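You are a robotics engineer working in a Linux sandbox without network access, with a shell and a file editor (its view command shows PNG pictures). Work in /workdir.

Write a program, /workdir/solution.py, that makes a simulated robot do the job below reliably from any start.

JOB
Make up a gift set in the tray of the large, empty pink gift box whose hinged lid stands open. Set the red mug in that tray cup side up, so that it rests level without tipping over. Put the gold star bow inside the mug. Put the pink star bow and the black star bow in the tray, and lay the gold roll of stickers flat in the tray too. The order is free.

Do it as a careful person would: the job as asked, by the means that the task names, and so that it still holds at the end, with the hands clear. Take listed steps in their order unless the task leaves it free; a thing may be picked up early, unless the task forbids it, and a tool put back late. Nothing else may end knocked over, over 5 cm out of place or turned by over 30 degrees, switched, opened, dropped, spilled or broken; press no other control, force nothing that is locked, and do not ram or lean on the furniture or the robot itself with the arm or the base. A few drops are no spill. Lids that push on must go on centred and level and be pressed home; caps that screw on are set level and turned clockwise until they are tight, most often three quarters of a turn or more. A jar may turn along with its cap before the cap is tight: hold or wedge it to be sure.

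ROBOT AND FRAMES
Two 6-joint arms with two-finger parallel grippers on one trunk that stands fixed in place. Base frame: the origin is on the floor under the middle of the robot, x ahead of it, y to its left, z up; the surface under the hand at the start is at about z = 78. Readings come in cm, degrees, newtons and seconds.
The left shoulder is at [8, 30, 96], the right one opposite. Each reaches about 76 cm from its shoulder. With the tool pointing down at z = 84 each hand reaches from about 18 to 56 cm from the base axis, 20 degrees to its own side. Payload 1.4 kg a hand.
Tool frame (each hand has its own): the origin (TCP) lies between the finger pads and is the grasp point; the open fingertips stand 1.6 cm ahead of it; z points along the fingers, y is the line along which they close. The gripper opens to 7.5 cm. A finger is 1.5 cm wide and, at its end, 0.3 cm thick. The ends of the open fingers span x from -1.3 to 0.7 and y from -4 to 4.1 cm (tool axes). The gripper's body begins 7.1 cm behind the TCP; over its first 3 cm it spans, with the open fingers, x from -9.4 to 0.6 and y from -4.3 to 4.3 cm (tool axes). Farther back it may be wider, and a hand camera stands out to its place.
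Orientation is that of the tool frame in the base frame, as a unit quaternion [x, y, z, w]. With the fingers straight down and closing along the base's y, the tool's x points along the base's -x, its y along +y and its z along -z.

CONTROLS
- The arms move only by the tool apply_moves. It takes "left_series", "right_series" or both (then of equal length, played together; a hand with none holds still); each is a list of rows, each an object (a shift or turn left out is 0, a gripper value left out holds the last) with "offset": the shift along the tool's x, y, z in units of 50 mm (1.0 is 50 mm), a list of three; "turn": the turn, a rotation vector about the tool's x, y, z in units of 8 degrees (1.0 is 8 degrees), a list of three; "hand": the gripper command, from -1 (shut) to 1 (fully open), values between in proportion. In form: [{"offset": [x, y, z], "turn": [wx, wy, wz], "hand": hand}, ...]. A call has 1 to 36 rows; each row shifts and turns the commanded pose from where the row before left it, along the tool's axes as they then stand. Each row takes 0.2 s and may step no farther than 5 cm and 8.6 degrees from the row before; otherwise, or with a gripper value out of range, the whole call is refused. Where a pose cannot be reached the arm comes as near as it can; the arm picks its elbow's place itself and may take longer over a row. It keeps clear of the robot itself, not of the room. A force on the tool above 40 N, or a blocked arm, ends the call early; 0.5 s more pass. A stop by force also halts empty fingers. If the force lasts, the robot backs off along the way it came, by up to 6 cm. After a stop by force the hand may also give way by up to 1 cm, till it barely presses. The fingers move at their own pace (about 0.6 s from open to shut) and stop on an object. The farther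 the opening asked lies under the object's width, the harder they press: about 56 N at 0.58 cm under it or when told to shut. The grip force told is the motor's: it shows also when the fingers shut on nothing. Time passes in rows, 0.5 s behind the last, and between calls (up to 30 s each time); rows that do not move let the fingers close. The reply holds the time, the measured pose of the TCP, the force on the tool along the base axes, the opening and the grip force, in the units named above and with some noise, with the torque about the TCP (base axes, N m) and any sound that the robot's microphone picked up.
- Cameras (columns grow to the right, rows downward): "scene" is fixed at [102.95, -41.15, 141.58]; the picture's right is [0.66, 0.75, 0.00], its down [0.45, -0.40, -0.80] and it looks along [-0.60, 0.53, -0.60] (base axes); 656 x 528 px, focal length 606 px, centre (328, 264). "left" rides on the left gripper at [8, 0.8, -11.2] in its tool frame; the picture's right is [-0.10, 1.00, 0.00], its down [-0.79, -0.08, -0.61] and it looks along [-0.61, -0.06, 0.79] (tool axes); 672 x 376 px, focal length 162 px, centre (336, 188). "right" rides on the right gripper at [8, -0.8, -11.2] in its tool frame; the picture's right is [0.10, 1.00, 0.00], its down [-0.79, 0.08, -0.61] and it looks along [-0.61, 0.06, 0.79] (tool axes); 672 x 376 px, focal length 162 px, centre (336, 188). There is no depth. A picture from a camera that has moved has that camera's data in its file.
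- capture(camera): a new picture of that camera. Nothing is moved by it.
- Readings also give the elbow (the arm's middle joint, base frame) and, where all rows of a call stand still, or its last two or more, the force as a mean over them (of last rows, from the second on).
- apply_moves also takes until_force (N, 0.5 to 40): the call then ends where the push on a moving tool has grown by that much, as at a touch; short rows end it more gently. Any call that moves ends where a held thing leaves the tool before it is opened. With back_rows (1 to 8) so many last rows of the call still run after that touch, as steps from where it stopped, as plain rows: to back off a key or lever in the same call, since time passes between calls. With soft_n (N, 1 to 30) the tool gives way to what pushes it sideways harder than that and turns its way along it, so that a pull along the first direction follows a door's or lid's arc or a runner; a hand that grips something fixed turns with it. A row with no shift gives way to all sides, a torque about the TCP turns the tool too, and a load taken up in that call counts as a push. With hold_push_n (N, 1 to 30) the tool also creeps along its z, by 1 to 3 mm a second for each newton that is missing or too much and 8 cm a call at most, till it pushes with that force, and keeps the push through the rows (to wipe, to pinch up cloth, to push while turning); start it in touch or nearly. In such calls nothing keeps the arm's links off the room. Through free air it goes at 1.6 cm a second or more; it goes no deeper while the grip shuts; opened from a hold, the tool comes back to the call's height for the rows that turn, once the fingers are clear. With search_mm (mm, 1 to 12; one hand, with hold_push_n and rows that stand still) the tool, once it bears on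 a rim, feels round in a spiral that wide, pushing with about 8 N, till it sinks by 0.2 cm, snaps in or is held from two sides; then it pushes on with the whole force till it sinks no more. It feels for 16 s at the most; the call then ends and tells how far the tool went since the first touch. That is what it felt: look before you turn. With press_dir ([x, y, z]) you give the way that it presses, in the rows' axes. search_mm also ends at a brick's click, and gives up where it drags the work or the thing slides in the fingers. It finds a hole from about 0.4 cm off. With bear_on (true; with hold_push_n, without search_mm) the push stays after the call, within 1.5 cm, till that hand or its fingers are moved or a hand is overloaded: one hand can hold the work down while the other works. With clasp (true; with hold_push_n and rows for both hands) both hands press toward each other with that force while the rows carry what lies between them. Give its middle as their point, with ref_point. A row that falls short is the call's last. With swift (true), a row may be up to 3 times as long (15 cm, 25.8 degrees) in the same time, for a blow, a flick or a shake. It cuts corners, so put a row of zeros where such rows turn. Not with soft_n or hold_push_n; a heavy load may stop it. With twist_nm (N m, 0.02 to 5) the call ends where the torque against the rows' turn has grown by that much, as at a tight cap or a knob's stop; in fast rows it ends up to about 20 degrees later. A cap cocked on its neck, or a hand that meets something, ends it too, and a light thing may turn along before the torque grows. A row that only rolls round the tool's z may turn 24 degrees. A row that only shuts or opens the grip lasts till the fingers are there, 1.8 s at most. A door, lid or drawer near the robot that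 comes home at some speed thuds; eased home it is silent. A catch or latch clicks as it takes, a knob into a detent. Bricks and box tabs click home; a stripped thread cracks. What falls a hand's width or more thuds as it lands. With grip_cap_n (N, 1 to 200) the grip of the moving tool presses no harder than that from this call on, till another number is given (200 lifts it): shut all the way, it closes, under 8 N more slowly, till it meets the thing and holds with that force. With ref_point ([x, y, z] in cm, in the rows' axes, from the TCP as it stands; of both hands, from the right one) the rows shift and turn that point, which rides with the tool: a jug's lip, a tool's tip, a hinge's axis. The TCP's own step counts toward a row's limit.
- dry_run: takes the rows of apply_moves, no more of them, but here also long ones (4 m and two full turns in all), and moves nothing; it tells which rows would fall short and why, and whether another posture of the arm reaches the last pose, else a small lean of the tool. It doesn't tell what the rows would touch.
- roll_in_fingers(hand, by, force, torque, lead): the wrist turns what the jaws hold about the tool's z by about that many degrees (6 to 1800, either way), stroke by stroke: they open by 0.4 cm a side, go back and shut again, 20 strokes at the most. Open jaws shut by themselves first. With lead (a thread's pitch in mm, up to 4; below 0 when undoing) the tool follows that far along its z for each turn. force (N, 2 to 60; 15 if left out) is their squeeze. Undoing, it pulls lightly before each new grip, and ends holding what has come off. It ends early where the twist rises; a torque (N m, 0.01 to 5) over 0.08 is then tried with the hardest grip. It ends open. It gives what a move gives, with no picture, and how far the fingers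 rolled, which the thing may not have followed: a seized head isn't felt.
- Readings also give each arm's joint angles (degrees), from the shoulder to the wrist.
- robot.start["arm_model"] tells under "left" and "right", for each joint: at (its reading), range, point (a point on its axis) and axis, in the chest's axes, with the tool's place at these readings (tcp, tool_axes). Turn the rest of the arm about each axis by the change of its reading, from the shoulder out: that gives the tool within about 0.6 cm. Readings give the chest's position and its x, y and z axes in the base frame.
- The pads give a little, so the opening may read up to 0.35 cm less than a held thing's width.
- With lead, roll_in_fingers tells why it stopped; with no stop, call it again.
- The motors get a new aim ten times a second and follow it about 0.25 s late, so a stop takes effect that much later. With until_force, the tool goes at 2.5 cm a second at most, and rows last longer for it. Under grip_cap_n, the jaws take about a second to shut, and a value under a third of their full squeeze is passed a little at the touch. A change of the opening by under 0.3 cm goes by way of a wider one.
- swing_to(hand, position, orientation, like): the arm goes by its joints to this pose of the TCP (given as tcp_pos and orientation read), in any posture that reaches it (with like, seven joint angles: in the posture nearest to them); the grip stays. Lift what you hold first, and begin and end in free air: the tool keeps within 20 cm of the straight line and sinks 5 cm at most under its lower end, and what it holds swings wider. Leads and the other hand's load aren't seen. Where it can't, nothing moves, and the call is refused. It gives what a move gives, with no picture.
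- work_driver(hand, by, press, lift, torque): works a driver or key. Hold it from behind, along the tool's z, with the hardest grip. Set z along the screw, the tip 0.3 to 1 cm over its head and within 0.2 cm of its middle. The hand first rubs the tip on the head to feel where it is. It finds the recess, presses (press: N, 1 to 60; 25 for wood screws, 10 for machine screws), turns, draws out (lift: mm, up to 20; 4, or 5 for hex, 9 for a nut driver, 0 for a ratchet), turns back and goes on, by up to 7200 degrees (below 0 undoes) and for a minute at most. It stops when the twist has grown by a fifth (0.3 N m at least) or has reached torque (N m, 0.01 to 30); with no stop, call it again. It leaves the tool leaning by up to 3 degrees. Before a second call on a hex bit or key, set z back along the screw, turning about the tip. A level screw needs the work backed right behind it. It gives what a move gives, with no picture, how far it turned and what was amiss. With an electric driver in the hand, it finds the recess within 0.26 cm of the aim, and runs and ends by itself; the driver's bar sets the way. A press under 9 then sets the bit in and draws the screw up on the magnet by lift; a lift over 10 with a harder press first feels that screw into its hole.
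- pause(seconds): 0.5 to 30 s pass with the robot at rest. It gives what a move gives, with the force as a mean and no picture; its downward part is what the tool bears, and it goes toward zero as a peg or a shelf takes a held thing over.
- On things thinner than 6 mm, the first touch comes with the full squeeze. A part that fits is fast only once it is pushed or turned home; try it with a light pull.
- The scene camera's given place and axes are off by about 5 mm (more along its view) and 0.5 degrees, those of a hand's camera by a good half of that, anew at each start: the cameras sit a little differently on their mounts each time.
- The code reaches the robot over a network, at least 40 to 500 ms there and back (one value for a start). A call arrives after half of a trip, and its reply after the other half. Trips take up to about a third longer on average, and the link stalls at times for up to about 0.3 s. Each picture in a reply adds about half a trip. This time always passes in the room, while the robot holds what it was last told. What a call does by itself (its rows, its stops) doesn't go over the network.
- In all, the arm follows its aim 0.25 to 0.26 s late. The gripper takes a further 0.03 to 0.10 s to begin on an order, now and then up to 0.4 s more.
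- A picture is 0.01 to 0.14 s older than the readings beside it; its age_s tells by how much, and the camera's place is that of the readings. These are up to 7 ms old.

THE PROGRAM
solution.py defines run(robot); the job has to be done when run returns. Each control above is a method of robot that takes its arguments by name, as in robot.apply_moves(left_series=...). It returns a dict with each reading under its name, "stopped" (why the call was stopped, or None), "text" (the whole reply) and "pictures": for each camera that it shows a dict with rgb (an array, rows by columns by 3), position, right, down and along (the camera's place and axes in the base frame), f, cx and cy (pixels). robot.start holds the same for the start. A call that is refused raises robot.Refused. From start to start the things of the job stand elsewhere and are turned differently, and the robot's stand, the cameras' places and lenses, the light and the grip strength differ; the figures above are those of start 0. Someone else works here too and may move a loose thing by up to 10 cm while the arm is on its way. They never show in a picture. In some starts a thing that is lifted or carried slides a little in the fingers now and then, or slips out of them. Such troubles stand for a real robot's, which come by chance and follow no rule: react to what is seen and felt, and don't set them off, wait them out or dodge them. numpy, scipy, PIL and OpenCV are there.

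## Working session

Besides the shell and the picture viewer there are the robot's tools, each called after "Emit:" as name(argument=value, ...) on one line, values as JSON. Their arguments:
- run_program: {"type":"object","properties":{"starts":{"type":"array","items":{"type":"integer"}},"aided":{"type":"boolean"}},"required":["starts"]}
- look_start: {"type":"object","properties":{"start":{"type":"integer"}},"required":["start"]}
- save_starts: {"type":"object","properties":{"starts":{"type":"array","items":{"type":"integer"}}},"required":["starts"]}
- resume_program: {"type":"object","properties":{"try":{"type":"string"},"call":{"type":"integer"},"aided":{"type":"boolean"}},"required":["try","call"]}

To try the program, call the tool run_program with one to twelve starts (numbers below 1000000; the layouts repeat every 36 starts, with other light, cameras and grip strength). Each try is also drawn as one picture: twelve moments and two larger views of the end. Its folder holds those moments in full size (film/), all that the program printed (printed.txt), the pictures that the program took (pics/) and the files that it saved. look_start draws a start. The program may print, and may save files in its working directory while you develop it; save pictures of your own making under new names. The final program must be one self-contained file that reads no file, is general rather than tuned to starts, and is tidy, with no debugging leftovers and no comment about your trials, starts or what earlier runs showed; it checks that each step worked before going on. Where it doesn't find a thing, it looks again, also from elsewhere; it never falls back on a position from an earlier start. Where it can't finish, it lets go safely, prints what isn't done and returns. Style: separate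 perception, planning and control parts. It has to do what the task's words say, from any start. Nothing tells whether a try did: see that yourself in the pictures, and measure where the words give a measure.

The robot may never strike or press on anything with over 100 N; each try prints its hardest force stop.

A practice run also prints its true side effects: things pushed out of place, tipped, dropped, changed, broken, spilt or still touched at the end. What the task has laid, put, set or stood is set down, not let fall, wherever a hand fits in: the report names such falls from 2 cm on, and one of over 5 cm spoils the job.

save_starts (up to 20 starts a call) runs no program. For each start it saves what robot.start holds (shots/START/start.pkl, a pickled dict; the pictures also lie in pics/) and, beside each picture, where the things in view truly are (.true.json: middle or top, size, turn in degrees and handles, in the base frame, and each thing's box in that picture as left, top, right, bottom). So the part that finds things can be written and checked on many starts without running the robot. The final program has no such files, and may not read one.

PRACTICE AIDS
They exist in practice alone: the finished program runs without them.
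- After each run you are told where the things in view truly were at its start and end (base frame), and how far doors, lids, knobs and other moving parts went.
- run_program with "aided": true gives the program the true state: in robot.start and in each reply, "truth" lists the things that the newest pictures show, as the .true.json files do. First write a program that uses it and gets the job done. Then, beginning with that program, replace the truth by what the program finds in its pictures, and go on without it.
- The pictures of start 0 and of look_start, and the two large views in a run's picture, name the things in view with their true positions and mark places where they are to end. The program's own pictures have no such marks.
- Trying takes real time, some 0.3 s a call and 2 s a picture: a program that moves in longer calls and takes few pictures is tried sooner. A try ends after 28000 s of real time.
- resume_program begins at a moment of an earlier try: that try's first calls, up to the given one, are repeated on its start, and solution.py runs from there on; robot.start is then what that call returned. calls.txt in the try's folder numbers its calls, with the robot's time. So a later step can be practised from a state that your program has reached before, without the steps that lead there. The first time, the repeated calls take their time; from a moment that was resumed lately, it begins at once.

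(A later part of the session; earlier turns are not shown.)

```bash
cd /workdir && sed -n 401,600p src/p3_planning.py; cat src/p4_control.py
```

```text
            routes.append(route)
    return share_tray(routes) if routes else None


def plan_landing(world, calibration, grip, tool, goal, wish):
    """The foot's place and the tool's pose for setting down what is held, near the pose `wish`; or None."""
    name, spots = grip.name, goal_spots(world, grip.name, goal)
    if goal != MUG and wish is not None:
        spots = np.vstack([wish.p, spots])
    if not len(spots):
        return None
    places = Places(world, calibration, name, spots, goal)
    level = levelled(tool.R, grip)
    level_yaw, level_tilt, _ = tool_angles(level)
    yaws = bearing(spots - SWING_AXIS[places.side])[:, None] + YAWS
    facing = bearing(level @ grip.pose.R[:, 0]) - level_yaw + yaws
    cost = np.take_along_axis(places.standing, places.turn_of(facing), 1)
    if wish is None:
        cost += 0.1 * apart(spots, tool.p)[:, None]
    else:
        cost += 2.0 * length(spots - wish.p)[:, None]
        if name == MUG and goal == TABLE:
            cost += (wrap(facing - bearing(wish.R[:, 0])) / 15.0) ** 2
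    if name == MUG:
        tilts = np.clip(level_tilt, TILTS - 2.5, TILTS + 2.5)
        slants = np.where(np.abs(tilts - level_tilt) > MUG_SLANT, np.inf, np.abs(tilts - level_tilt))
    else:
        tilts = TILTS
        slants = slanted(name, only((1, len(TILTS), 1), 0, np.abs(TILTS - level_tilt).argmin()))[0, :, 0]
    cost = cost[..., None] + slants + places.cost[..., list(rim_sides(name)).index(grip.rim)]
    spot, yaw, tilt = np.unravel_index(cost.argmin(), cost.shape)
    if not np.isfinite(cost[spot, yaw, tilt]):
        return None
    return spots[spot], setting_pose(world, grip, spots[spot], tool_axes(yaws[spot, yaw], tilts[tilt]))


# ---- Standing the mug up again -------------------------------------------------------

@dataclass
class Righting:
    """One hand pinches the rim of the fallen mug and swings it up about the edge of its foot."""
    side: str
    hold: Pose     # of the tool, in the mug's frame
    rim: int
    twist: float   # by which the mug is turned about the upright on the way
    draw: float    # by which its foot is drawn toward where its mouth was
    cost: float


def swung_up(mug, twist, draw, shares):
    """The poses of the fallen mug at these shares of its way up."""
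    way, radius = bearing(mug.R[:, 2]), KINDS[MUG].radius
    axes = turn(2, way + twist * shares) @ turn(1, 90.0 * (1.0 - shares))
    edge = mug.outward((radius, 0.0, 0.0)) + (draw * shares)[..., None] * heading(way)
    return Pose(edge - radius * axes[..., 0], axes)


def before_mouth(mug, hold):
    """The tool's poses on its way to the fallen mug's rim: high up, and just outside its mouth."""
    outside = mug @ hover(MUG, hold).shifted(0.7 * UP)
    return Pose(at_height(outside.p, np.maximum(outside.p[..., 2] + 3.0, TRAVEL_Z)), outside.R), outside


def plan_righting(world, calibration):
    """The best way for one hand to stand the mug up; its cost is infinite if there is none."""
    pinch, tilt, rim = grid(np.arange(80, 281, 10), np.arange(len(TILTS)), rim_sides(MUG)).astype(int).T
    holds = grasp_pose(MUG, np.zeros(3), tool_axes(pinch - 90.0 * rim, TILTS[tilt]), rim)
    spheres = gripper_spheres(HANDLING[MUG].approach)

    def rate(poses):
        return reach_cost(calibration, poses) + gap_cost(clearance(world, poses, spheres, (MUG,)))

    cost = np.max([rate(poses) for poses in (world.fallen @ holds, *before_mouth(world.fallen, holds))], 0)
    cost += 6.0 * SHALLOWNESS[tilt] + 20.0 * (np.abs(wrap(pinch[:, None] - world.handle_bearings())).min(1) < 50.0)
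    index = np.argsort(cost)[:80]
    twist, draw = grid(np.arange(-90.0, 91.0, 30.0), (0.0, 8.0)).T
    mugs = swung_up(world.fallen, twist[:, None], draw[:, None], np.linspace(0.2, 1.0, 5))
    gap = room(world, mugs.p[:, -1] + UP, (MUG,)) - KINDS[MUG].radius
    cost = (cost[index, None] + rate(mugs @ holds[index, None, None]).max(-1)
            + np.minimum(gap_cost(gap), 30.0) + (twist / 60) ** 2 + 0.3 * draw)
    hold, way = np.unravel_index(cost.argmin(), cost.shape)
    return Righting(calibration.side, holds[index[hold]], rim[index[hold]], twist[way], draw[way], cost[hold, way])


# ---- Ways through the air ------------------------------------------------------------

def within_reach(side, poses):
    """The poses, drawn toward the shoulder as far as is needed to reach them."""
    for _ in range(3):
        joints, spare = inverse_kinematics(side, poses)
        poses = poses.shifted(heading(joints[..., 0]) * np.minimum(spare - LEAST_SPARE - 0.01, 0.0)[..., None])
    return poses


def round_shoulder(calibration, start, goal, shares):
    """Poses on a swing round the shoulder, on which a hand that is not banked stays so."""
    axis, ends = SWING_AXIS[calibration.side], []
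    for pose in (start, goal):
        swing, (yaw, tilt, bank) = bearing(pose.p - axis), tool_angles(pose.R)
        ends.append([swing, apart(pose.p, axis), pose.p[2], wrap(yaw - swing), tilt, bank])
    swing, radius, z, yaw, tilt, bank = (ends[0] + shares[:, None] * np.subtract(ends[1], ends[0])).T
    return Pose(at_height(axis + radius[:, None] * heading(swing), z), tool_axes(swing + yaw, tilt, bank))


def by_joints(calibration, start, goal, shares):
    """Poses on a way on which all joints turn evenly, which keeps the wrist of a banked hand within its range."""
    first, last = (inverse_kinematics(calibration.side, calibration.read(pose))[0] for pose in (start, goal))
    joints = first + shares[:, None] * (last - first)
    axes = wrist_axes(joints)
    return calibration.true(Pose(arm_points(calibration.side, joints)[:, -1] - axes @ WRIST_IN_TOOL, axes))


def plan_travel(world, calibration, start, goal, spheres):
    """A way from one raised pose to another that swings round the shoulder and rises as it must; or None.

    It keeps its distance also where the hand hangs under it, and all the more the farther it is from its ends.
    """
    side, progress = calibration.side, np.linspace(0.0, 1.0, 61)
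    banked = world.held is None and max(abs(tool_angles(pose.R)[2]) for pose in (start, goal)) > 30.0
    best, best_cost = None, np.inf
    for way, height, ease, pull in product((round_shoulder, by_joints) if banked else (round_shoulder,),
                                           (0.0, 95.0, 98.0, 101.0), (0.1, 0.35), (0.0, 6.0, -6.0)):
        middle = np.minimum(ramp(progress, 0.0, ease), ramp(progress, 1.0, 1.0 - ease))
        along = ramp(progress, 0.1, 0.9) if height and ease < 0.2 else progress
        path = way(calibration, start, goal, along)
        path = path.shifted(np.outer(middle * np.maximum(height - path.p[:, 2], 0.0), UP)
                            - pull * np.sin(np.pi * along)[:, None] * heading(bearing(path.p - SWING_AXIS[side])))
        read = within_reach(side, calibration.read(path))
        path, margin = Pose(read.p + calibration.shift, path.R), joint_margin(inverse_kinematics(side, read)[0])
        if margin.min() < min(0.0, margin[0], margin[-1]) - 4.0:
            continue
        gap, low = (clearance(world, path.shifted(-drop * UP), spheres, (world.held,)) for drop in (0.0, TRAIL))
        if gap.min() < min(0.5, gap[0] - 0.1, gap[-1] - 0.1):
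            continue
        gap = np.minimum(gap, low)
        wanted = np.minimum(gap[0] + 0.3 * apart(path.p, start.p), gap[-1] + 0.3 * apart(path.p, goal.p))
        cost = (10.0 * (np.minimum(wanted, 2.0) - gap).max() + 10.0 * (ramp(gap, 3.0, 0.0) ** 2).mean()
                + np.minimum(reach_cost(calibration, path[4:-4]), 20.0).mean()
                + 0.02 * length(np.diff(path.p, axis=0)).sum())
        if cost < best_cost:
            best, best_cost = path, cost
    return best


def plan_journey(world, calibration, start, goal, spheres):
    """One free way to a raised pose, or two by way of a pose high in front of the shoulder; or none."""
    path = plan_travel(world, calibration, start, goal, spheres)
    if path is not None:
        return [path]
    via = raised_pose(calibration.side, 0.0, 36.0, 0.0, tool_angles(start.R)[1]).shifted(4.0 * UP)
    paths = [plan_travel(world, calibration, *ends, spheres) for ends in ((start, via), (via, goal))]
    return [] if any(path is None for path in paths) else paths


def outward(side, swing):
    """A swing counted away from the robot's middle, as a bearing."""
    return swing if side == "left" else -swing


def raised_pose(side, swing, radius, yaw, tilt):
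    """The hand well over all things, at a bearing and a distance from its shoulder."""
    return Pose(at_height(SWING_AXIS[side] + radius * heading(swing), 97.0), tool_axes(swing + yaw, tilt))


def plan_viewpoint(world, calibration, point, most_slant):
    """The cost and the pose of having the hand's camera look down on a point.

    For a far point the hand is rolled, so that the long side of the picture reaches back under it.
    """
    swing = bearing(point - SWING_AXIS[calibration.side])
    ahead, z, yaw, tilt, roll = grid(np.arange(-24.0, 1.0, 2.0), np.arange(92.0, 117.0, 4.0), YAWS, TILTS,
                                     (-90.0, 0.0, 90.0)).T
    axes = tool_axes(swing + yaw, tilt) @ turn(2, roll)
    places = point + ahead[:, None] * heading(swing) - axes @ calibration.mount.p
    poses = Pose(at_height(places, z), axes)
    eyes = poses @ calibration.mount
    sight = point - eyes.p
    right, down, along = np.einsum("nij,ni->jn", eyes.R, sight)
    in_view = (np.abs(right) < 1.55 * along) & (np.abs(down + 0.58 * along) < 0.33 * along)
    slant = np.degrees(np.arctan2(length(sight[:, :2]), -sight[:, 2]))
    cost = (slant / 12) ** 2 + ((sight[:, 2] + 22.0) / 10) ** 2 + (right / np.maximum(along, 1.0)) ** 2
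    cost[~in_view | (slant > most_slant)] = np.inf
    cost += reach_cost(calibration, poses) + 0.5 * (yaw / 60) ** 2 + np.abs(roll) / 90
    alive = np.isfinite(cost)
    if alive.any():
        cost[alive] += gap_cost(clearance(world, poses[alive], gripper_spheres(FULL_OPENING)) - 2.0)
    return cost.min(), poses[cost.argmin()]


# ======================================================================================
# Control
# ======================================================================================

ROW_SHIFT, ROW_TURN, ROWS_PER_CALL = 5.0, 8.0, 36   # the units and the limit of apply_moves
FREE_PACE, LADEN_PACE, FINE_PACE = 4.0, 2.5, 1.2    # cm a row
TURN_PACE, BEND_PACE = 6.5, 5.0                     # degrees a row, of the tool and of the elbow
EASY_BEND = 50.0                                    # under which the hand strays unless the elbow goes slower
LEAST_LEVER = 7.0                                   # damps corrections that the joints have little lever for
MUG_SAG = 0.00062                                   # radians that a joint gives for each cm of the mug's lever


class Setback(Exception):
    """A step did not go as planned."""


class Arm:
    """Moves one hand to true poses, as far as its calibration knows them."""

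    def __init__(self, robot, side):
        self.robot, self.side = robot, side
        self._take(robot.start)
        self.aim = self.command = self.read   # the command is the aim, raised against the sag of a load
        self.adrift = False                   # whether the robot's own commanded pose may differ from ours
        self.clenched = self.bears_mug = False
        self.told_mount = self.read.inverse() @ camera_pose(robot.start["pictures"][side])
        self.calibration = Calibration(side, self.told_mount)
        self.mount_fitted = False
        self.bearing_looks = 0

    @property
    def pose(self):
        return self.calibration.true(self.read)

    def holds(self, name):
        low, high = HANDLING[name].widths
        return self.clenched and low < self.opening < high

    def view(self, picture=None):
        """What the hand's camera sees, with the gripper masked."""
        view = View(picture or self.robot.capture(camera=self.side)["pictures"][self.side])
        self.read = view.eye @ self.told_mount.inverse()
        if not self.mount_fitted and self.opening > FULL_OPENING - 0.2:
            mount = fit_mount(view, self.read, self.opening)
            if mount is not None:
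                self.calibration.mount, self.mount_fitted = mount, True
        view.eye = self.pose @ self.calibration.mount
        view.block_gripper(self.pose, self.opening, 2 if self.mount_fitted else 6)
        return view

    def follow(self, path, pace):
        """Runs along a dense path through free air."""
        if self.adrift:
            self._anchor()
        path = self.calibration.read(path)
        corners = [self.aim]
        for k in range(len(path.p)):
            if k == len(path.p) - 1 or self._steps(corners[-1], path[k + 1], pace) > 1:
                corners.append(path[k])
        self._run(corners[1:], pace)
        self._anchor()

    def go(self, target, pace=LADEN_PACE, slack=0.0):
        """Goes straight to a pose, unless it is within `slack` of it as seen from above."""
        if apart(target.p, self.pose.p) >= slack:
            self._run([self.calibration.read(target)], pace)

    def settle(self, target, tolerance=0.15):
        """Takes out what friction and sag leave between the hand and a pose close by."""
        for _ in range(4):
            error = target.p - self.pose.p
            if length(error * (1.0, 1.0, 0.3)) < tolerance:
                return
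            self._nudge(error * (1.0, 1.0, 0.7))

    def lower(self, target):
        """Goes down to a pose in short steps, stopping where it meets something; tells the height left."""
        friction = 0.7 + 0.02 * apart(target.p, SWING_AXIS[self.side]) + 0.5 * self.bears_mug
        most_lag = max(friction, self.read.p[2] - self.aim.p[2] + 1.1)
        for _ in range(20):
            error = target.p - self.pose.p
            if error[2] > -0.12 or self.read.p[2] - self.aim.p[2] > most_lag:
                break
            self._nudge(at_height(0.7 * error * (np.abs(error) > 0.08), 0.0), min(-error[2], 1.0))
        return self.pose.p[2] - target.p[2]

    def rest_mug(self):
        """Stops bearing the mug's weight, so that the ground takes it."""
        self.bears_mug = False
        self._run([Pose(at_height(self.aim.p, self.read.p[2] - 0.6), self.aim.R)], FINE_PACE / 2)

    def open(self, width, force=200.0):
        self.clenched = False
        self._call([{"hand": 2 * width / FULL_OPENING - 1}], grip_cap_n=force)

    def shut(self, force):
        self.clenched = True
        self._call([{"hand": -1.0}], grip_cap_n=force)
        for _ in range(3):
            before = self.opening
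            self._call([{}])
            if abs(self.opening - before) < 0.08:
                return

    def _nudge(self, shift, drop=0.0):
        """Shifts the aim by the three big joints alone, which does not stir up the wrist's friction, and lowers it."""
        joints = inverse_kinematics(self.side, self.aim)[0]
        axes = np.array([UP, *[heading(joints[0] + 90.0)] * 2])
        sweeps = np.cross(axes, self.aim.p - [SWING_AXIS[self.side], *arm_points(self.side, joints)[:2]])
        turns = np.linalg.solve(sweeps @ sweeps.T + LEAST_LEVER ** 2 * np.eye(3), sweeps @ shift)
        tipping = from_vector(np.degrees(turns @ axes))
        self._run([Pose(self.aim.p + turns @ sweeps - drop * UP, tipping @ self.aim.R)], FINE_PACE)

    def _steps(self, first, last, pace):
        """How many rows a short way should take."""
        before, after = (inverse_kinematics(self.side, pose)[0][..., 2] - ELBOW_STRAIGHT for pose in (first, last))
        bend_pace = BEND_PACE * np.clip(before * after / EASY_BEND ** 2, 0.1, 1.0)
        spin = length(to_vector(np.swapaxes(first.R, -1, -2) @ last.R))
        return np.max([length(last.p - first.p) / pace, spin / TURN_PACE, np.abs(after - before) / bend_pace], 0)

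    def _split(self, first, last, pace):
        """The shift and the turn of each row of a straight way."""
        shift, spin = last.p - first.p, to_vector(first.R.T @ last.R)
        shares = np.linspace(0.0, 1.0, 25)
        line = Pose(first.p + np.outer(shares, shift), first.R @ from_vector(np.outer(shares, spin)))
        steps = np.r_[0.0, np.cumsum(self._steps(line[:-1], line[1:], pace))]
        count = max(int(np.ceil(steps[-1] - 0.05)), 1)
        ends = np.interp(np.linspace(0.0, steps[-1], count + 1), steps, shares)
        return [(share * shift, share * spin) for share in np.diff(ends)]

    def _command_for(self, aim):
        """The pose to ask for: raised against the mug's weight, and within reach."""
        if self.bears_mug:
            levers = aim.p - arm_points(self.side, inverse_kinematics(self.side, aim)[0])[:3]
            lifts = MUG_SAG * np.cross(levers, UP)
            aim = Pose(aim.p + np.cross(lifts, levers).sum(0), from_vector(np.degrees(lifts.sum(0))) @ aim.R)
        return within_reach(self.side, aim)

    def _anchor(self):
        """Makes the robot's commanded pose and ours the same again."""
        orientation = Rotation.from_matrix(self.command.R).as_quat().tolist()
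        try:
            self._take(self.robot.swing_to(hand=self.side, position=self.command.p.tolist(),
                                           orientation=orientation, like=self.joints))
            self.adrift = False
        except self.robot.Refused:
            self.adrift = True

    def _run(self, aims, pace):
        rows, last = [], self.command
        for corner in map(self._command_for, aims):
            for shift, spin in self._split(last, corner, pace):
                rows.append({"offset": (shift @ last.R / ROW_SHIFT).tolist(), "turn": (spin / ROW_TURN).tolist()})
                last = Pose(last.p + shift, last.R @ from_vector(spin))
        self.aim, self.command = aims[-1], last
        for first in range(0, len(rows), ROWS_PER_CALL):
            if not self._call(rows[first:first + ROWS_PER_CALL]):
                break

    def _call(self, rows, **options):
        """Sends rows; tells whether all were within reach."""
        try:
            reply = self.robot.apply_moves(**{f"{self.side}_series": rows}, **options)
            self._take(reply)
            trouble, short = reply["stopped"], any("out of reach" in key for key in reply)
        except self.robot.Refused as refusal:
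            trouble, short = str(refusal), True
        if trouble or short:
            self.bears_mug &= self.holds(MUG)
            self.aim, self.command, self.adrift = self.read, self._command_for(self.read), True
        if trouble:
            raise Setback(f"the {self.side} arm was stopped: {trouble}")
        return not short

    def _take(self, reply):
        side = self.side
        self.read = Pose(np.array(reply[f"{side}_tcp_pos"], float),
                         Rotation.from_quat(reply[f"{side}_orientation"]).as_matrix())
        self.joints = list(reply[f"{side}_joint angles"])
        self.opening = reply[f"{side}_grip_width"]
```

```bash
cd /workdir && cat src/p2b_things.py
```

```text
# ---- The robot's hands ---------------------------------------------------------------

# The edges that bound a finger as its camera sees it (y from the pad): ends, points to use, way outward.
FINGER_OUTLINE = [((0.7, 0.22, 1.2), (0.7, 0.67, -1.1), 7, (0, 1, 0)),
                  ((0.7, 0.78, -1.6), (0.7, 2.15, -4.8), 9, (0, 1, 0)),
                  ((-1.5, 0.17, 1.0), (-4.5, 0.36, -2.2), 10, (0, -1, 0)),
                  ((0.52, 0.12, 1.54), (0.52, 0.18, 1.54), 2, (1, 0, 1))]


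@dataclass
class Calibration:
    """How one hand and its camera truly lie, compared with what the motors read."""
    side: str
    mount: Pose = None                                              # the camera in the tool frame
    twist: np.ndarray = field(default_factory=lambda: np.zeros(3))  # of the wrist's pitch, lean and roll
    shift: np.ndarray = field(default_factory=lambda: np.zeros(3))
    known: bool = False

    def _error(self, pose):
        joints = inverse_kinematics(self.side, pose)[0]
        return wrist_axes(joints + np.r_[0, 0, 0, self.twist]) @ np.swapaxes(wrist_axes(joints), -1, -2)

    def true(self, read):
        return Pose(read.p + self.shift, self._error(read) @ read.R)

    def read(self, true):
        return Pose(true.p - self.shift, np.swapaxes(self._error(true), -1, -2) @ true.R)

    def learn(self, read, true):
        joints = inverse_kinematics(self.side, read)[0]
        wrist = Rotation.from_matrix(turn(2, -joints[0]) @ true.R @ FINGERS_DOWN).as_euler("YXZ", degrees=True)
        self.twist = wrap(wrist - [joints[1:4].sum() - 180.0, joints[4], joints[5]])
        self.shift = true.p - read.p
        self.known = True


def fit_mount(view, tool, opening):
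    """The hand camera's pose in the tool frame, from where it sees the fingers (None if it cannot tell)."""
    points, tangents, outward = [], [], []
    for first, last, count, way in FINGER_OUTLINE:
        for mirror in (np.array([1, 1, 1]), np.array([1, -1, 1])):
            points.append((np.linspace(first, last, count) + (0, opening / 2, 0)) * mirror)
            tangents += [unit(np.subtract(last, first)) * mirror] * count
            outward += [way * mirror] * count
    points = tool.outward(np.vstack(points))
    pixels, normals = edge_normals(view, points, np.array(tangents) @ tool.R.T)
    beyond = view.project(points + 0.1 * np.array(outward) @ tool.R.T)[0] - pixels
    normals *= np.sign((normals * beyond).sum(1))[:, None]
    darkness = np.clip(-np.log(view.light), 0.0, 1.3)
    fit = fit_outline(view, darkness, lambda motion: (points, normals), view.eye.p, np.full(6, 0.3), 0.6)
    return fit.place(tool).inverse() @ view.eye if fit.share > 0.72 else None


def calibrate(view, box, calibration, read, laden):
    """Corrects the hand's pose by where its camera sees the box; tells whether that could be done.

    What a laden hand holds hides much of the box; then less of its outline will do, if that fits well.
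    """
    tool = calibration.true(read)
    sigma = (1.0, 1.0, 1.0, 0.5, 0.5, 0.4) if calibration.known else (3.0, 3.0, 3.0, 1.0, 1.0, 0.6)
    fit = fit_box(view, box, tool.p, sigma)
    if fit.share < 0.65 or fit.count < (40 if laden and calibration.known and fit.share > 0.85 else 70):
        return False
    calibration.learn(read, fit.transform().inverse() @ tool)
    view.eye, view.height_doubt = calibration.true(read) @ calibration.mount, 0.25
    return True


# ---- Round things --------------------------------------------------------------------

RIM = heading(np.arange(0.0, 360.0, 5.0))
SIGHT_ANGLES = np.radians(np.arange(0.0, 360.0, 20.0))
RIBBON_SIZE = {GOLD_BOW: 0.955, PINK_BOW: 0.975, BLACK_BOW: 1.0}   # of a bow's patch of colour against its outline


def body_points(name):
    """Points on a thing's surface, in its own frame (from the middle of its foot), ring by ring."""
    kind = KINDS[name]
    heights = np.linspace(0.4, kind.height, 19) if name == MUG else np.linspace(0.0, kind.height, 7)
    return np.vstack([at_height(kind.radius * RIM, z) for z in heights])


def handle_points(bearings):
    """Points along the mug's handle, for handles that point to these bearings."""
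    return heading(bearings)[..., None, :] * HANDLE[:, :1] + HANDLE[:, 1:] * UP


def silhouettes(view, name, feet):
    """Pixels of the middles of things that stand on `feet`, and the ways from there to their outlines."""
    kind = KINDS[name]
    middles = feet + UP * kind.height / 2
    sight = unit(middles - view.eye.p)
    across = unit(np.cross(sight, UP))
    normals = (np.cos(SIGHT_ANGLES)[:, None] * np.cross(across, sight)[:, None]
               + np.sin(SIGHT_ANGLES)[:, None] * across[:, None])
    half = np.array([kind.radius, kind.radius, kind.height / 2])
    if name in BOWS:
        outline = half * unit(normals * half)
    else:
        outline = half * at_height(unit(normals[..., :2]), 2 * ramp(normals[..., 2], -0.2, 0.2) - 1)
    pixels = view.project(middles)[0][:, None]
    return pixels, view.project(middles[:, None] + outline)[0] - pixels


def likeness(view, name, feet):
    """How much the picture looks like the thing standing on each of `feet`, and how much of it would show."""
    kind = KINDS[name]

    def mean_over(image, pixels):
        seen = view.clear(pixels) & (view.sample(view.screen, pixels) > apart(feet, view.eye.p)[:, None])
        return (view.sample(image, pixels) * seen).sum(1) / np.maximum(seen.sum(1), 1), seen.mean(1)

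    def top(radius):
        return view.project(feet[:, None] + at_height(radius * RIM[::6], kind.height))[0]

    middles, ways = silhouettes(view, name, feet)
    inside = middles + np.hstack([0.4 * ways[:, ::2], 0.75 * ways])
    if name == MUG:
        wall = grid(np.arange(-60, 61, 20), (1.5, 3.0, 4.5, 6.0))
        facing = heading(bearing(view.eye.p - feet)[:, None] + wall[:, 0])
        inside = view.project(feet[:, None] + at_height(kind.radius * facing, wall[:, 1]))[0]
    outside = middles + np.hstack([1.35 * ways, 1.7 * ways])
    within, shown = mean_over(view.member[name], inside)
    around = np.sort(view.sample(view.member[name], outside), 1)
    score = within - 2.0 * around[:, :-6 if name == MUG else -3].mean(1)
    if name == MUG:
        steepness = (view.eye.p[2] - feet[:, 2] - kind.height) / apart(feet, view.eye.p)
        score -= mean_over(view.member[MUG], top(2.6))[0] * ramp(steepness, 0.1, 0.3)
    elif name == ROLL:
        hole = mean_over(view.light, top(0.5))[0] / np.maximum(mean_over(view.light, top(2.3))[0], 0.01)
        score *= 0.5 + 0.5 * ramp(hole, 0.85, 0.65)
    ground, framed = mean_over(view.ground, outside)
    if name in BOWS:
        score *= ramp(ground, 0.35, 0.6)
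    shown = np.minimum(shown, 1.5 * framed) * (length(ways).min(1) > 2.5)
    return score * ramp(shown, 0.25, 0.6), shown


def count_in_card(view, name):
    """Lets the pale card that covers the middle of an overturned bow count as a part of it."""
    ribbon = cv2.morphologyEx(np.uint8(view.member[name] > 0.5), cv2.MORPH_CLOSE, np.ones((9, 9)))
    hulls = np.zeros_like(view.screen)
    for outline in cv2.findContours(ribbon, cv2.RETR_EXTERNAL, cv2.CHAIN_APPROX_SIMPLE)[0]:
        rays = view.rays(outline[:, 0])
        places = rays * (TABLE_Z + 1.0 - view.eye.p[2]) / np.minimum(rays[:, 2:], -0.01)
        if np.ptp(places, axis=0).max() < 4.0 * KINDS[name].radius:
            cv2.fillConvexPoly(hulls, cv2.convexHull(outline), 1.0)
    view.member[name] = np.maximum(view.member[name], hulls * ramp(view.light, 0.55, 0.75))


def fit_bow(view, name, foot, height_doubt):
    """The place near `foot` where a bow's outline best parts its colour from the ground, and how well it does.

    Where the camera's height is in doubt, the bow's size in the picture has a say in how far away it is.
    """
    member, half = view.member[name] - 0.5, UP * KINDS[name].height / 2
    if name == BLACK_BOW and height_doubt:   # its shadow is dark too, but less so against the ground round it
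        middles, ways = silhouettes(view, name, foot[None])
        around = np.percentile(view.sample(view.light, middles + np.hstack([1.4 * ways, 1.7 * ways])), 65)
        member = np.minimum(member, ramp(view.light / around, 0.6, 0.35) - 0.5)
    rings = RIBBON_SIZE[name] * np.linspace(0.7, 1.3, 6)
    sight = foot + half - view.eye.p
    drop = sight[2]
    for reach, stretch in ((1.3, 0.2), (0.5, 0.1)):
        across = unit(np.cross(sight, UP))
        steps = np.linspace(-reach, reach, 9)
        trials = grid(steps, steps, np.linspace(-stretch, stretch, 7) if height_doubt else [0.0])
        sights = (sight + trials[:, :2] @ [across, unit(np.cross(across, sight))]) * np.exp(trials[:, 2:])
        middles, ways = silhouettes(view, name, view.eye.p + sights - half)
        pixels = middles + np.hstack([ring * ways for ring in rings])
        signs = np.repeat([1, 1, 1, -1, -1, -1], ways.shape[1])
        score = (view.sample(member, pixels) * view.clear(pixels) * signs).mean(1)
        weight = np.exp((score - score.max()) / 0.012)
        sight = weight @ sights / weight.sum()
    trust = height_doubt ** 2 / (height_doubt ** 2 + (0.035 * drop) ** 2)
    return view.eye.p + sight * (trust + (1 - trust) * drop / sight[2]) - half, score.max()


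def hull_outline(view, points, keep):
    """Those of a convex body's points that bound its picture, and the outward normals there."""
    pixels = view.project(points)[0]
    corners = pixels[cv2.convexHull(pixels.astype(np.float32), returnPoints=False)[:, 0]]
    normals = unit(np.roll(corners, -1, 0) - corners)[:, ::-1] * [1, -1]
    inside = (corners * normals).sum(1) - pixels @ normals.T
    bounding = (inside.min(1) < 0.15) & keep
    return bounding, normals[inside.argmin(1)][bounding]


def fit_cylinder(view, name, pose, sigma, least_share=0.55):
    """The place of the mug's or the roll's foot at which its outline lies on the picture; or None.

    Where the colour runs on beyond the outline, as into the mug's handle, that part counts as hidden.
    Unless most of the outline shows, it must be met from two opposite sides.
    """
    own = body_points(name)
    points = pose.outward(own)
    coloured = own[:, 2] < KINDS[name].height - (1.4 if name == MUG else -1.0)

    def outline(motion):
        bounding, normals = hull_outline(view, moved(points, pose.p, motion), coloured)
        return points[bounding], normals

    fit = fit_outline(view, view.tone[name], outline, pose.p, sigma, 0.5)
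    if fit.count < 10:
        return None
    bounding, normals = outline(fit.motion)
    pixels = view.project(fit.apply(bounding))[0]
    offsets, found = find_edges(view, view.tone[name], pixels, normals, 2.5, 0.5)
    met = found & (np.abs(offsets) < 1.3)
    shown = met | (view.clear(pixels) & (view.sample(view.member[name], pixels + 1.5 * normals) < 0.5))
    opposed = ((normals[met] @ normals[met].T < -0.7).sum(1) >= 3).sum() >= 6
    if met.sum() > (least_share if opposed else 0.85) * shown.sum() and (opposed or shown.mean() > 0.6):
        return fit.apply(pose.p)
    return None


def held_pose(view, name, tool, held, handle_bearings):
    """Where a held thing now sits in the tool frame; it is masked in the view afterwards.

    The mug can slide and swing between the pads, which shows best at its foot.
    """
    foot = None
    if name == MUG:
        for handle in handle_points(handle_bearings)[:, :, None] + grid(*[(-0.6, 0.6)] * 3):
            view.paint(view.blocked, (tool @ held).outward(handle.reshape(-1, 3)), 2)
        foot = fit_cylinder(view, name, tool @ held, (5.0, 5.0, 0.01, 0.8, 0.8, 0.6))
    if foot is not None:
        foot = np.where([True, False, True], tool.inward(foot), held.p)
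        if length(foot - held.p) > 0.7:
            swing = bearing((foot - GRIP_POINT)[::-2]) - bearing((held.p - GRIP_POINT)[::-2])
            held = Pose(foot, turn(1, swing) @ held.R)
    view.paint(view.blocked, (tool @ held).outward(body_points(name)), 6)
    return held


def handle_evidence(view, mug):
    """For each direction of RIM in the mug's own frame, how much the picture speaks for a handle there."""
    body = np.zeros_like(view.blocked)
    view.paint(body, mug.outward(body_points(MUG)), 2)
    pixels = view.project(mug.outward(handle_points(bearing(RIM)).reshape(-1, 3)))[0].reshape(len(RIM), -1, 2)
    red = view.sample(cv2.dilate(view.member[MUG], np.ones((2, 2))), pixels)
    return ((2 * red - 1) * view.clear(pixels) * (view.sample(body, pixels) < 0.1)).sum(1)


def gold_in_mug(view, mug):
    """Whether gold ribbon lies on the mug's dark floor (None if the picture cannot tell)."""
    points = mug.outward(np.vstack([at_height(radius * RIM[::3], 2.2) for radius in (0.8, 1.5, 2.2)]))
    sight = view.eye.p - points
    mouth = points + sight * (KINDS[MUG].height - 2.2) / np.maximum(sight[:, 2:], 0.1)
    pixels = view.project(points)[0]
    shown = (apart(mouth, mug.p) < KINDS[MUG].radius - 1.0) & view.clear(pixels)
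    if shown.mean() < 0.25:
        return None
    gold = view.sample(ramp(view.yellowness, 0.25, 0.45) * view.ruffled, pixels[shown]).mean()
    if gold < 0.05 and np.median(view.sample(view.light, pixels[shown])) < 0.35:
        return False
    return True if gold > 0.3 else None


# ---- The mug on its side -------------------------------------------------------------

# How red the mug looks by the height over its foot (the glaze fades toward the lip), and across its edge.
GLAZE_ALONG = {-0.8: 0.1, -0.25: 0.12, 0.35: 0.9, 0.9: 1.0, 4.0: 1.0, 7.2: 1.0, 7.9: 0.83, 8.4: 0.62, 8.9: 0.38,
               9.3: 0.22, 10.0: 0.08}
GLAZE_ACROSS = {3.1: 0.95, 3.6: 0.8, 4.05: 0.15, 4.5: 0.05}
# Marks on the mug: share of the way round to its edge, distance from its axis, height, redness.
GLAZE = np.array([(share, KINDS[MUG].radius, *mark) for share in np.linspace(-0.6, 0.6, 5)
                  for mark in GLAZE_ALONG.items()]
                 + [(share, radius, height, red) for share in (-1, 1) for height in (1.8, 3.4, 5.0, 6.6)
                    for radius, red in GLAZE_ACROSS.items()])
GLAZE_MIDDLE = 4.4


def glaze_match(view, middles, axes):
    """How well the picture shows the red wall of a mug about each of `middles` with each of these axes."""
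    share, radius, height, expected = GLAZE.T
    side = np.cross(axes, view.eye.p - middles)
    angle = np.arccos(np.minimum(KINDS[MUG].radius / length(side), 1.0))[:, None] * share
    marks = at_height(radius[:, None] * heading(np.degrees(angle)), height - GLAZE_MIDDLE)
    frames = np.stack([np.cross(unit(side), axes), unit(side), axes], -1)
    pixels, seen = view.project(Pose(middles, frames).outward(marks))
    seen &= view.clear(pixels) & (view.sample(view.screen, pixels) > apart(middles, view.eye.p)[:, None])
    red = np.maximum(view.sample(view.redness, pixels), 0.0)
    full = np.maximum((red * expected * seen).sum(1) / (seen @ expected ** 2 + 0.01), 0.65)
    misses = np.where(seen, (red / full[:, None] - expected) ** 2, 0.08)
    return 1.0 - misses.mean(1) / expected.var()


def fit_glaze(view, grounds, lying, height_doubt):
    """The best pose for a mug that lies or stands near one of these places on the ground, and how well it matches."""
    seeds = grounds + UP * (KINDS[MUG].radius if lying else GLAZE_MIDDLE)
    pixels, seen = view.project(seeds)
    seeds = seeds[seen & (view.sample(view.member[MUG], pixels) > 0.5)]
    if not len(seeds):
        return None, 0.0
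    random = np.random.default_rng(0)
    ways = np.arange(0.0, 360.0, 20.0 if lying else 360.0)
    trials = np.vstack([np.c_[seeds, np.tile((0.0, way), (len(seeds), 1))] for way in ways])   # place, rise, bearing
    for scatter in (1.0, 0.5, 0.3, 0.15, 0.0):
        poses = Pose(trials[:, :3] + height_doubt * trials[:, 3:4] * UP, turn(2, trials[:, 4]) @ turn(1, 90.0 * lying))
        match = glaze_match(view, poses.p, poses.R[..., 2]) - 0.01 * trials[:, 3] ** 2
        best = trials[np.argsort(-match)[:6]]
        around = np.repeat(np.vstack([best, best + (0, 0, 0, 0, 180)]), 50, 0)
        trials = np.vstack([best, around + scatter * random.normal(size=around.shape) * (0.7, 0.7, 0.0, 1.0, 7.0)])
    pose = poses[match.argmax()]
    return pose.shifted(-GLAZE_MIDDLE * pose.R[:, 2]), match.max()
```

```bash
cd /workdir && cat src/p2c_world.py
```

```text
# ---- What is known of the table ------------------------------------------------------

TRAY, TABLE = "tray", "table"
CELL = 0.5
CELLS = at_height(grid(*(np.arange(axis[0], axis[-1], CELL) for axis in WORK_AREA)), TABLE_Z).reshape(
    len(np.arange(WORK_AREA[0][0], WORK_AREA[0][-1], CELL)), -1, 3)
CLOSE_RANGE = 30.0   # of a hand's camera, within which it is trusted over the scene camera
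SLACK = 4.5          # by which two cameras may differ about one place


def hand_range(view):
    """How far off a hand's camera sees the table steeply enough."""
    return min(2.2 * (view.eye.p[2] - TABLE_Z), view.reach)


class World:
    """The box, the things and the free table, as last seen."""

    def __init__(self):
        self.box = None
        self.things = {}                   # name: pose of the middle of its foot
        self.handle = np.zeros(len(RIM))   # evidence for the handle's direction in the mug's own frame
        self.fallen = None                 # pose of the mug's foot while it lies on its side, and not among the things
        self.mug_left_at = None            # where the mug last left the fingers or escaped them
        self.held = None
        self.unseen = set()                # things that have been put down and not been seen since
        self.faint = set()                 # bows that have only been made out dimly, from afar
        self.handled = set()               # things that have been in the fingers
        self.strayed = set()               # bows that have gone missing since, and may lie upside down
        self.bow_let_go = None             # where the gold bow may have left the mug unnoticed
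        self.bow_seen_in_mug = False
        self.decoys = {name: [] for name in KINDS}
        self.misses = []                   # grasps that failed: name, place, tool axes
        self.taken_from = []               # places on the table where things have been picked up
        self.stops_made = dict.fromkeys(KINDS, 0)
        self.clutter = np.full(CELLS.shape[:2], 0.5, np.float32)

    def slabs(self):
        return [BEAM] + [(self.box @ frame, half) for frame, half in BOX_SLABS if self.box is not None]

    def in_tray(self, points, margin=0.0):
        return (np.abs(self.box.inward(points)[..., :2]) < BOX_HALF - BOX_WALL - margin).all(-1)

    def on_ground(self, points):
        return at_height(points, TABLE_Z + TRAY_FLOOR * self.in_tray(at_height(points, TABLE_Z)))

    def surely_table(self, points):
        """Whether points lie between the box and places where things stand or stood."""
        corners = self.box.outward(at_height(grid((-1, 1), (-1, 1)) * (BOX_HALF - 4.0), 0.0))
        places = np.vstack([corners, *self.taken_from, *(pose.p for pose in self.things.values())])
        edges = ConvexHull(places[:, :2]).equations
        return (points[:, :2] @ edges[:, :2].T + edges[:, 2] < 0.5).all(1)

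    def is_done(self, name):
        if name == GOLD_BOW:
            return self.bow_let_go is not None and name not in self.things
        return name in self.things and bool(self.in_tray(self.things[name].p, KINDS[name].radius - 1.0))

    def undone(self):
        return [name for name in (GOLD_BOW, ROLL, PINK_BOW, BLACK_BOW, MUG) if not self.is_done(name)]

    def missing(self):
        return [name for name in self.undone() if name not in self.things and not (name == MUG and self.fallen)]

    def take(self, name):
        self.held = name
        self.misses.pop()
        self.faint.discard(name)
        self.handled.add(name)
        self.taken_from.append(self.things[name].p)
        if name == GOLD_BOW:
            self.bow_let_go = None
        if name == MUG:
            self.bow_seen_in_mug = False
        return self.things.pop(name)

    def put(self, name, pose, goal):
        self.held = None
        if goal == MUG:
            self.bow_let_go = pose.p
            return
        self.things[name] = Pose(self.on_ground(pose.p), turn(2, bearing(pose.R[:, 0])))
        self.unseen.add(name)
        self.stops_made[name] += goal == TABLE
        if name == MUG:
            self.mug_left_at = pose.p

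    def lose(self, name, place):
        self.held = None
        self.decoys[name].clear()
        if name == MUG:
            self.mug_left_at = place
        if name == MUG and self.bow_let_go is not None:
            self.bow_let_go = place

    def expect_miss(self, name, axes):
        """Counts a grasp as missed until the thing is taken."""
        self.misses.append((name, self.things[name].p, axes))

    def missed_axes(self, name):
        return [axes for other, place, axes in self.misses if other == name and apart(place, self.things[name].p) < 2.0]

    def drop_phantoms(self, most_misses):
        """Stops believing in things that the fingers keep missing."""
        for name in list(self.things):
            if len(self.missed_axes(name)) >= most_misses:
                self.decoys[name].append(self.things.pop(name).p)
                self.misses = [miss for miss in self.misses if miss[0] != name]

    def drop_look_alikes(self):
        """Stops believing in the bows that are left over when no hand can get at them."""
        for name in self.undone():
            if name in BOWS and name in self.things and MUG in self.things:
                self.decoys[name].append(self.things.pop(name).p)

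    def reconsider_decoys(self):
        """Gives what has been ruled out another chance, for things that are found nowhere else."""
        for name in self.missing():
            self.decoys[name].clear()

    def handle_bearings(self):
        """The directions, in the mug's own frame, that its handle may have."""
        best = self.handle.max()
        return bearing(RIM[self.handle >= best - 1.5 - 0.3 * max(best, 0.0)])

    def clutter_at(self, points, clutter=None):
        cells = (points[..., :2] - CELLS[0, 0, :2]) / CELL
        return View.sample(self.clutter if clutter is None else clutter, cells[..., ::-1])

    def locate_box(self, view):
        """Finds the box in the scene camera's picture, or follows it if it has been moved."""
        box = None
        if self.box is not None:
            box, fit = settle_box(view, self.box)
            if fit.share < 0.6:
                box = None
        box = box or find_box(view)
        if self.box is None:
            self.box = box
        elif box is not None and length(box.outward(BOX_EDGES) - self.box.outward(BOX_EDGES)).max() > 1.2:
            for name, pose in self.things.items():
                if self.in_tray(pose.p):
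                    self.things[name] = box @ self.box.inverse() @ pose
                    self.unseen.add(name)
            self.box = box

    def observe(self, view, from_hand):
        """Takes in what a picture shows; its camera must be placed in the same frame as the box."""
        view.screen_slabs(self.slabs())
        for foot, radius, top in POSTS:
            view.screen_body(np.vstack([at_height(foot + radius * RIM[::9], z) for z in (BEAM[0].p[2], top)]))
        for name in KINDS:
            if name == self.held or (name == GOLD_BOW and self.bow_seen_in_mug):
                continue
            if name == MUG and self._track_fallen(view, from_hand):
                self.handle = 0.8 * self.handle + handle_evidence(view.toward(self.fallen.p), self.fallen)
                self._cover(view, MUG, self.fallen)
                continue
            if name in BOWS and name in self.handled and name in self.missing():
                self.strayed.add(name)
            if name in self.strayed:
                count_in_card(view, name)
            foot = self._track(view, name, from_hand)
            if name not in self.things:
                continue
            pose = self.things[name] if foot is None else Pose(foot, self.things[name].R)
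            if name == MUG and foot is not None:
                self.handle = 0.8 * self.handle + handle_evidence(view.toward(foot), pose)
            if name == MUG and from_hand and self.held != GOLD_BOW:
                self._check_mug(view, pose)
            self._cover(view, name, pose)
        self._map_clutter(view, from_hand)

    def _track_fallen(self, view, from_hand):
        """Tells whether the mug lies on its side, which it only can once it has been handled, and follows it there.

        A mug that has been seen standing is not taken for fallen from afar.
        """
        if self.mug_left_at is None or not (from_hand or MUG not in self.things or MUG in self.unseen):
            return False
        known, grounds = self.fallen or self.things.get(MUG), self.on_ground(CELLS[::2, ::2].reshape(-1, 3))
        centre, radius = (known.outward(GLAZE_MIDDLE * UP), 8.0) if known else (self.mug_left_at, 25.0)
        near = apart(grounds, centre) < radius
        if from_hand:
            near &= apart(grounds, view.eye.p) < CLOSE_RANGE
        doubt = from_hand * max(view.height_doubt, 0.4)
        (pose, lying), (_, standing) = (fit_glaze(view, grounds[near], way, doubt) for way in (True, False))
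        if standing > max(0.65, lying + 0.1):
            self.fallen = None
        elif lying > max(0.65, standing + 0.2):
            if self.fallen is None or apart(pose.p, self.fallen.p) > SLACK:
                self.fallen, self.handle[:], self.bow_seen_in_mug = pose, 0.0, False
                self.things.pop(MUG, None)
            elif from_hand and lying > 0.75:
                self.fallen = pose
        return self.fallen is not None

    def _check_mug(self, view, pose):
        gold = gold_in_mug(view, pose)
        if gold:
            self.bow_let_go, self.bow_seen_in_mug = pose.p, True
            self.things.pop(GOLD_BOW, None)
        elif gold is not None and not self.bow_seen_in_mug:
            self.bow_let_go = None

    def _candidates(self, view, name, from_hand):
        """Places where the picture may show the thing, and how much it looks so."""
        feet = self.on_ground(CELLS[::2, ::2].reshape(-1, 3))
        pixels, seen = view.project(feet + UP * min(KINDS[name].height / 2, 3.0))
        seen &= view.sample(cv2.dilate(view.member[name], np.ones((7, 7))), pixels) > 0.4
        seen &= self.in_tray(feet) | (from_shoulders(feet) < KINDS[name].reach)
        if from_hand:
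            seen &= apart(feet, view.eye.p) < hand_range(view)
        if name == GOLD_BOW and self.bow_let_go is not None:
            seen &= apart(feet, self.bow_let_go) < 20.0
        feet = feet[seen]
        return feet, likeness(view, name, feet)[0] if len(feet) else np.zeros(0)

    def _track(self, view, name, from_hand):
        """Finds, follows or loses one thing; tells where the picture shows its foot, if it does."""
        if name in self.things and from_hand and apart(self.things[name].p, view.eye.p) < CLOSE_RANGE:
            foot = self._refine(view, name, self.things[name].p, True)
            if foot is not None:
                self._note(name, foot, True, SLACK)
                return foot
        feet, score = self._candidates(view, name, from_hand)
        close = from_hand & (apart(feet, view.eye.p) < CLOSE_RANGE)
        for decoy in self.decoys[name]:
            score -= 0.5 * (apart(feet, decoy) < SLACK) * ~close
        if name in self.faint and (name not in self.things or (score > 0.75).any()):
            self.faint.remove(name)
            self.things.pop(name, None)
        if name in self.things:
            shift = apart(feet, self.things[name].p)
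            if not (score[shift < SLACK] > 0.3).any():
                self._doubt(view, name, from_hand)
            if name in self.things:
                score += np.select([shift < SLACK, close & (shift < 12.0)], [0.3, -0.2], -np.inf)
        for _ in range(3):
            if not len(feet) or score.max() < 0.6:
                break
            best = score.argmax()
            foot = self._refine(view, name, feet[best], close[best])
            if foot is not None:
                if name in BOWS and name not in self.things and score[best] < 0.7:
                    self.faint.add(name)
                self._note(name, foot, close[best], SLACK + 1.0 if from_hand else 2.5)
                return foot
            score[apart(feet, feet[best]) < 3.0] = 0.0
        return None

    def _doubt(self, view, name, from_hand):
        """Forgets a thing that is not seen although its place is in plain sight.

        For a thing in the tray that takes a second look, close and well placed.
        """
        foot = self.things[name].p
        away = apart(foot, view.eye.p)
        if from_hand and not (9.0 * (name == MUG) < away < min(CLOSE_RANGE, hand_range(view))):
            return
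        if likeness(view, name, foot[None])[1][0] < 0.8 or view.project(foot + SLACK * RIM)[1].mean() < 0.8:
            return
        if not self.is_done(name):
            del self.things[name]
            self.decoys[name] += [foot] * from_hand
        elif name in self.unseen and from_hand and view.height_doubt < 0.5:
            del self.things[name]
        else:
            self.unseen.add(name)

    def _refine(self, view, name, foot, close):
        """The place near `foot` at which the thing's outline fits the picture; or None."""
        view, doubt = view.toward(foot), view.height_doubt * close
        ground = self.on_ground(foot)[2]
        foot = at_height(foot, np.clip(foot[2], ground - 2.5 * doubt, ground + 2.5 * doubt))
        if name in BOWS:
            foot, score = fit_bow(view, name, foot, doubt)
            return foot if score > 0.25 or not close else None
        sigma = (0.01, 0.01, 0.01, 0.8, 0.8, 0.01 + 0.7 * doubt)
        return fit_cylinder(view, name, Pose(foot, np.eye(3)), sigma, 0.66 if name == MUG and close else 0.55)

    def _note(self, name, foot, close, slack):
        """Takes a sighting. One from afar only counts if the thing is new or has moved by more than `slack`."""
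        known = self.things.get(name)
        self.unseen.discard(name)
        if close:
            self.faint.discard(name)
        if known is None or apart(foot, known.p) > slack:
            self.things[name] = Pose(foot, np.eye(3))
            if name == MUG:
                self.handle[:] = 0.0
        elif close:
            self.things[name] = Pose(foot, known.R)
        for other in BOWS if close else ():
            if other != name and other in self.things and apart(self.things[other].p, foot) < KINDS[name].radius + 0.3:
                del self.things[other]

    @staticmethod
    def _cover(view, name, pose):
        """Hides a known thing from the search for the others."""
        mask = np.zeros_like(view.screen)
        view.paint(mask, pose.outward(body_points(name)), 2)
        if name == MUG:
            handle = np.zeros_like(mask)
            view.paint(handle, pose.outward(handle_points(bearing(RIM[::6])).reshape(-1, 3)), 4)
            handle *= (1 - mask) * cv2.dilate(np.float32(view.member[MUG] > 0.5), np.ones((5, 5)))
            mask, view.blocked = mask + handle, np.maximum(view.blocked, handle)
        for other in BOWS:
            view.member[other] = view.member[other] * (1 - mask)
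        view.screen_body(pose.outward(body_points(name)))

    def _map_clutter(self, view, from_hand):
        bare = (view.light > 0.5) & (np.abs(view.redness) < 0.12) & (np.abs(view.yellowness) < 0.25)
        pixels, seen = view.project(CELLS)
        away = apart(CELLS, view.eye.p)
        seen &= view.clear(pixels) & (view.sample(view.screen, pixels) > away)
        if from_hand:
            seen &= away < hand_range(view)
        self.clutter[seen] = view.sample(cv2.dilate(np.float32(~bare), np.ones((2, 2))), pixels)[seen]
```

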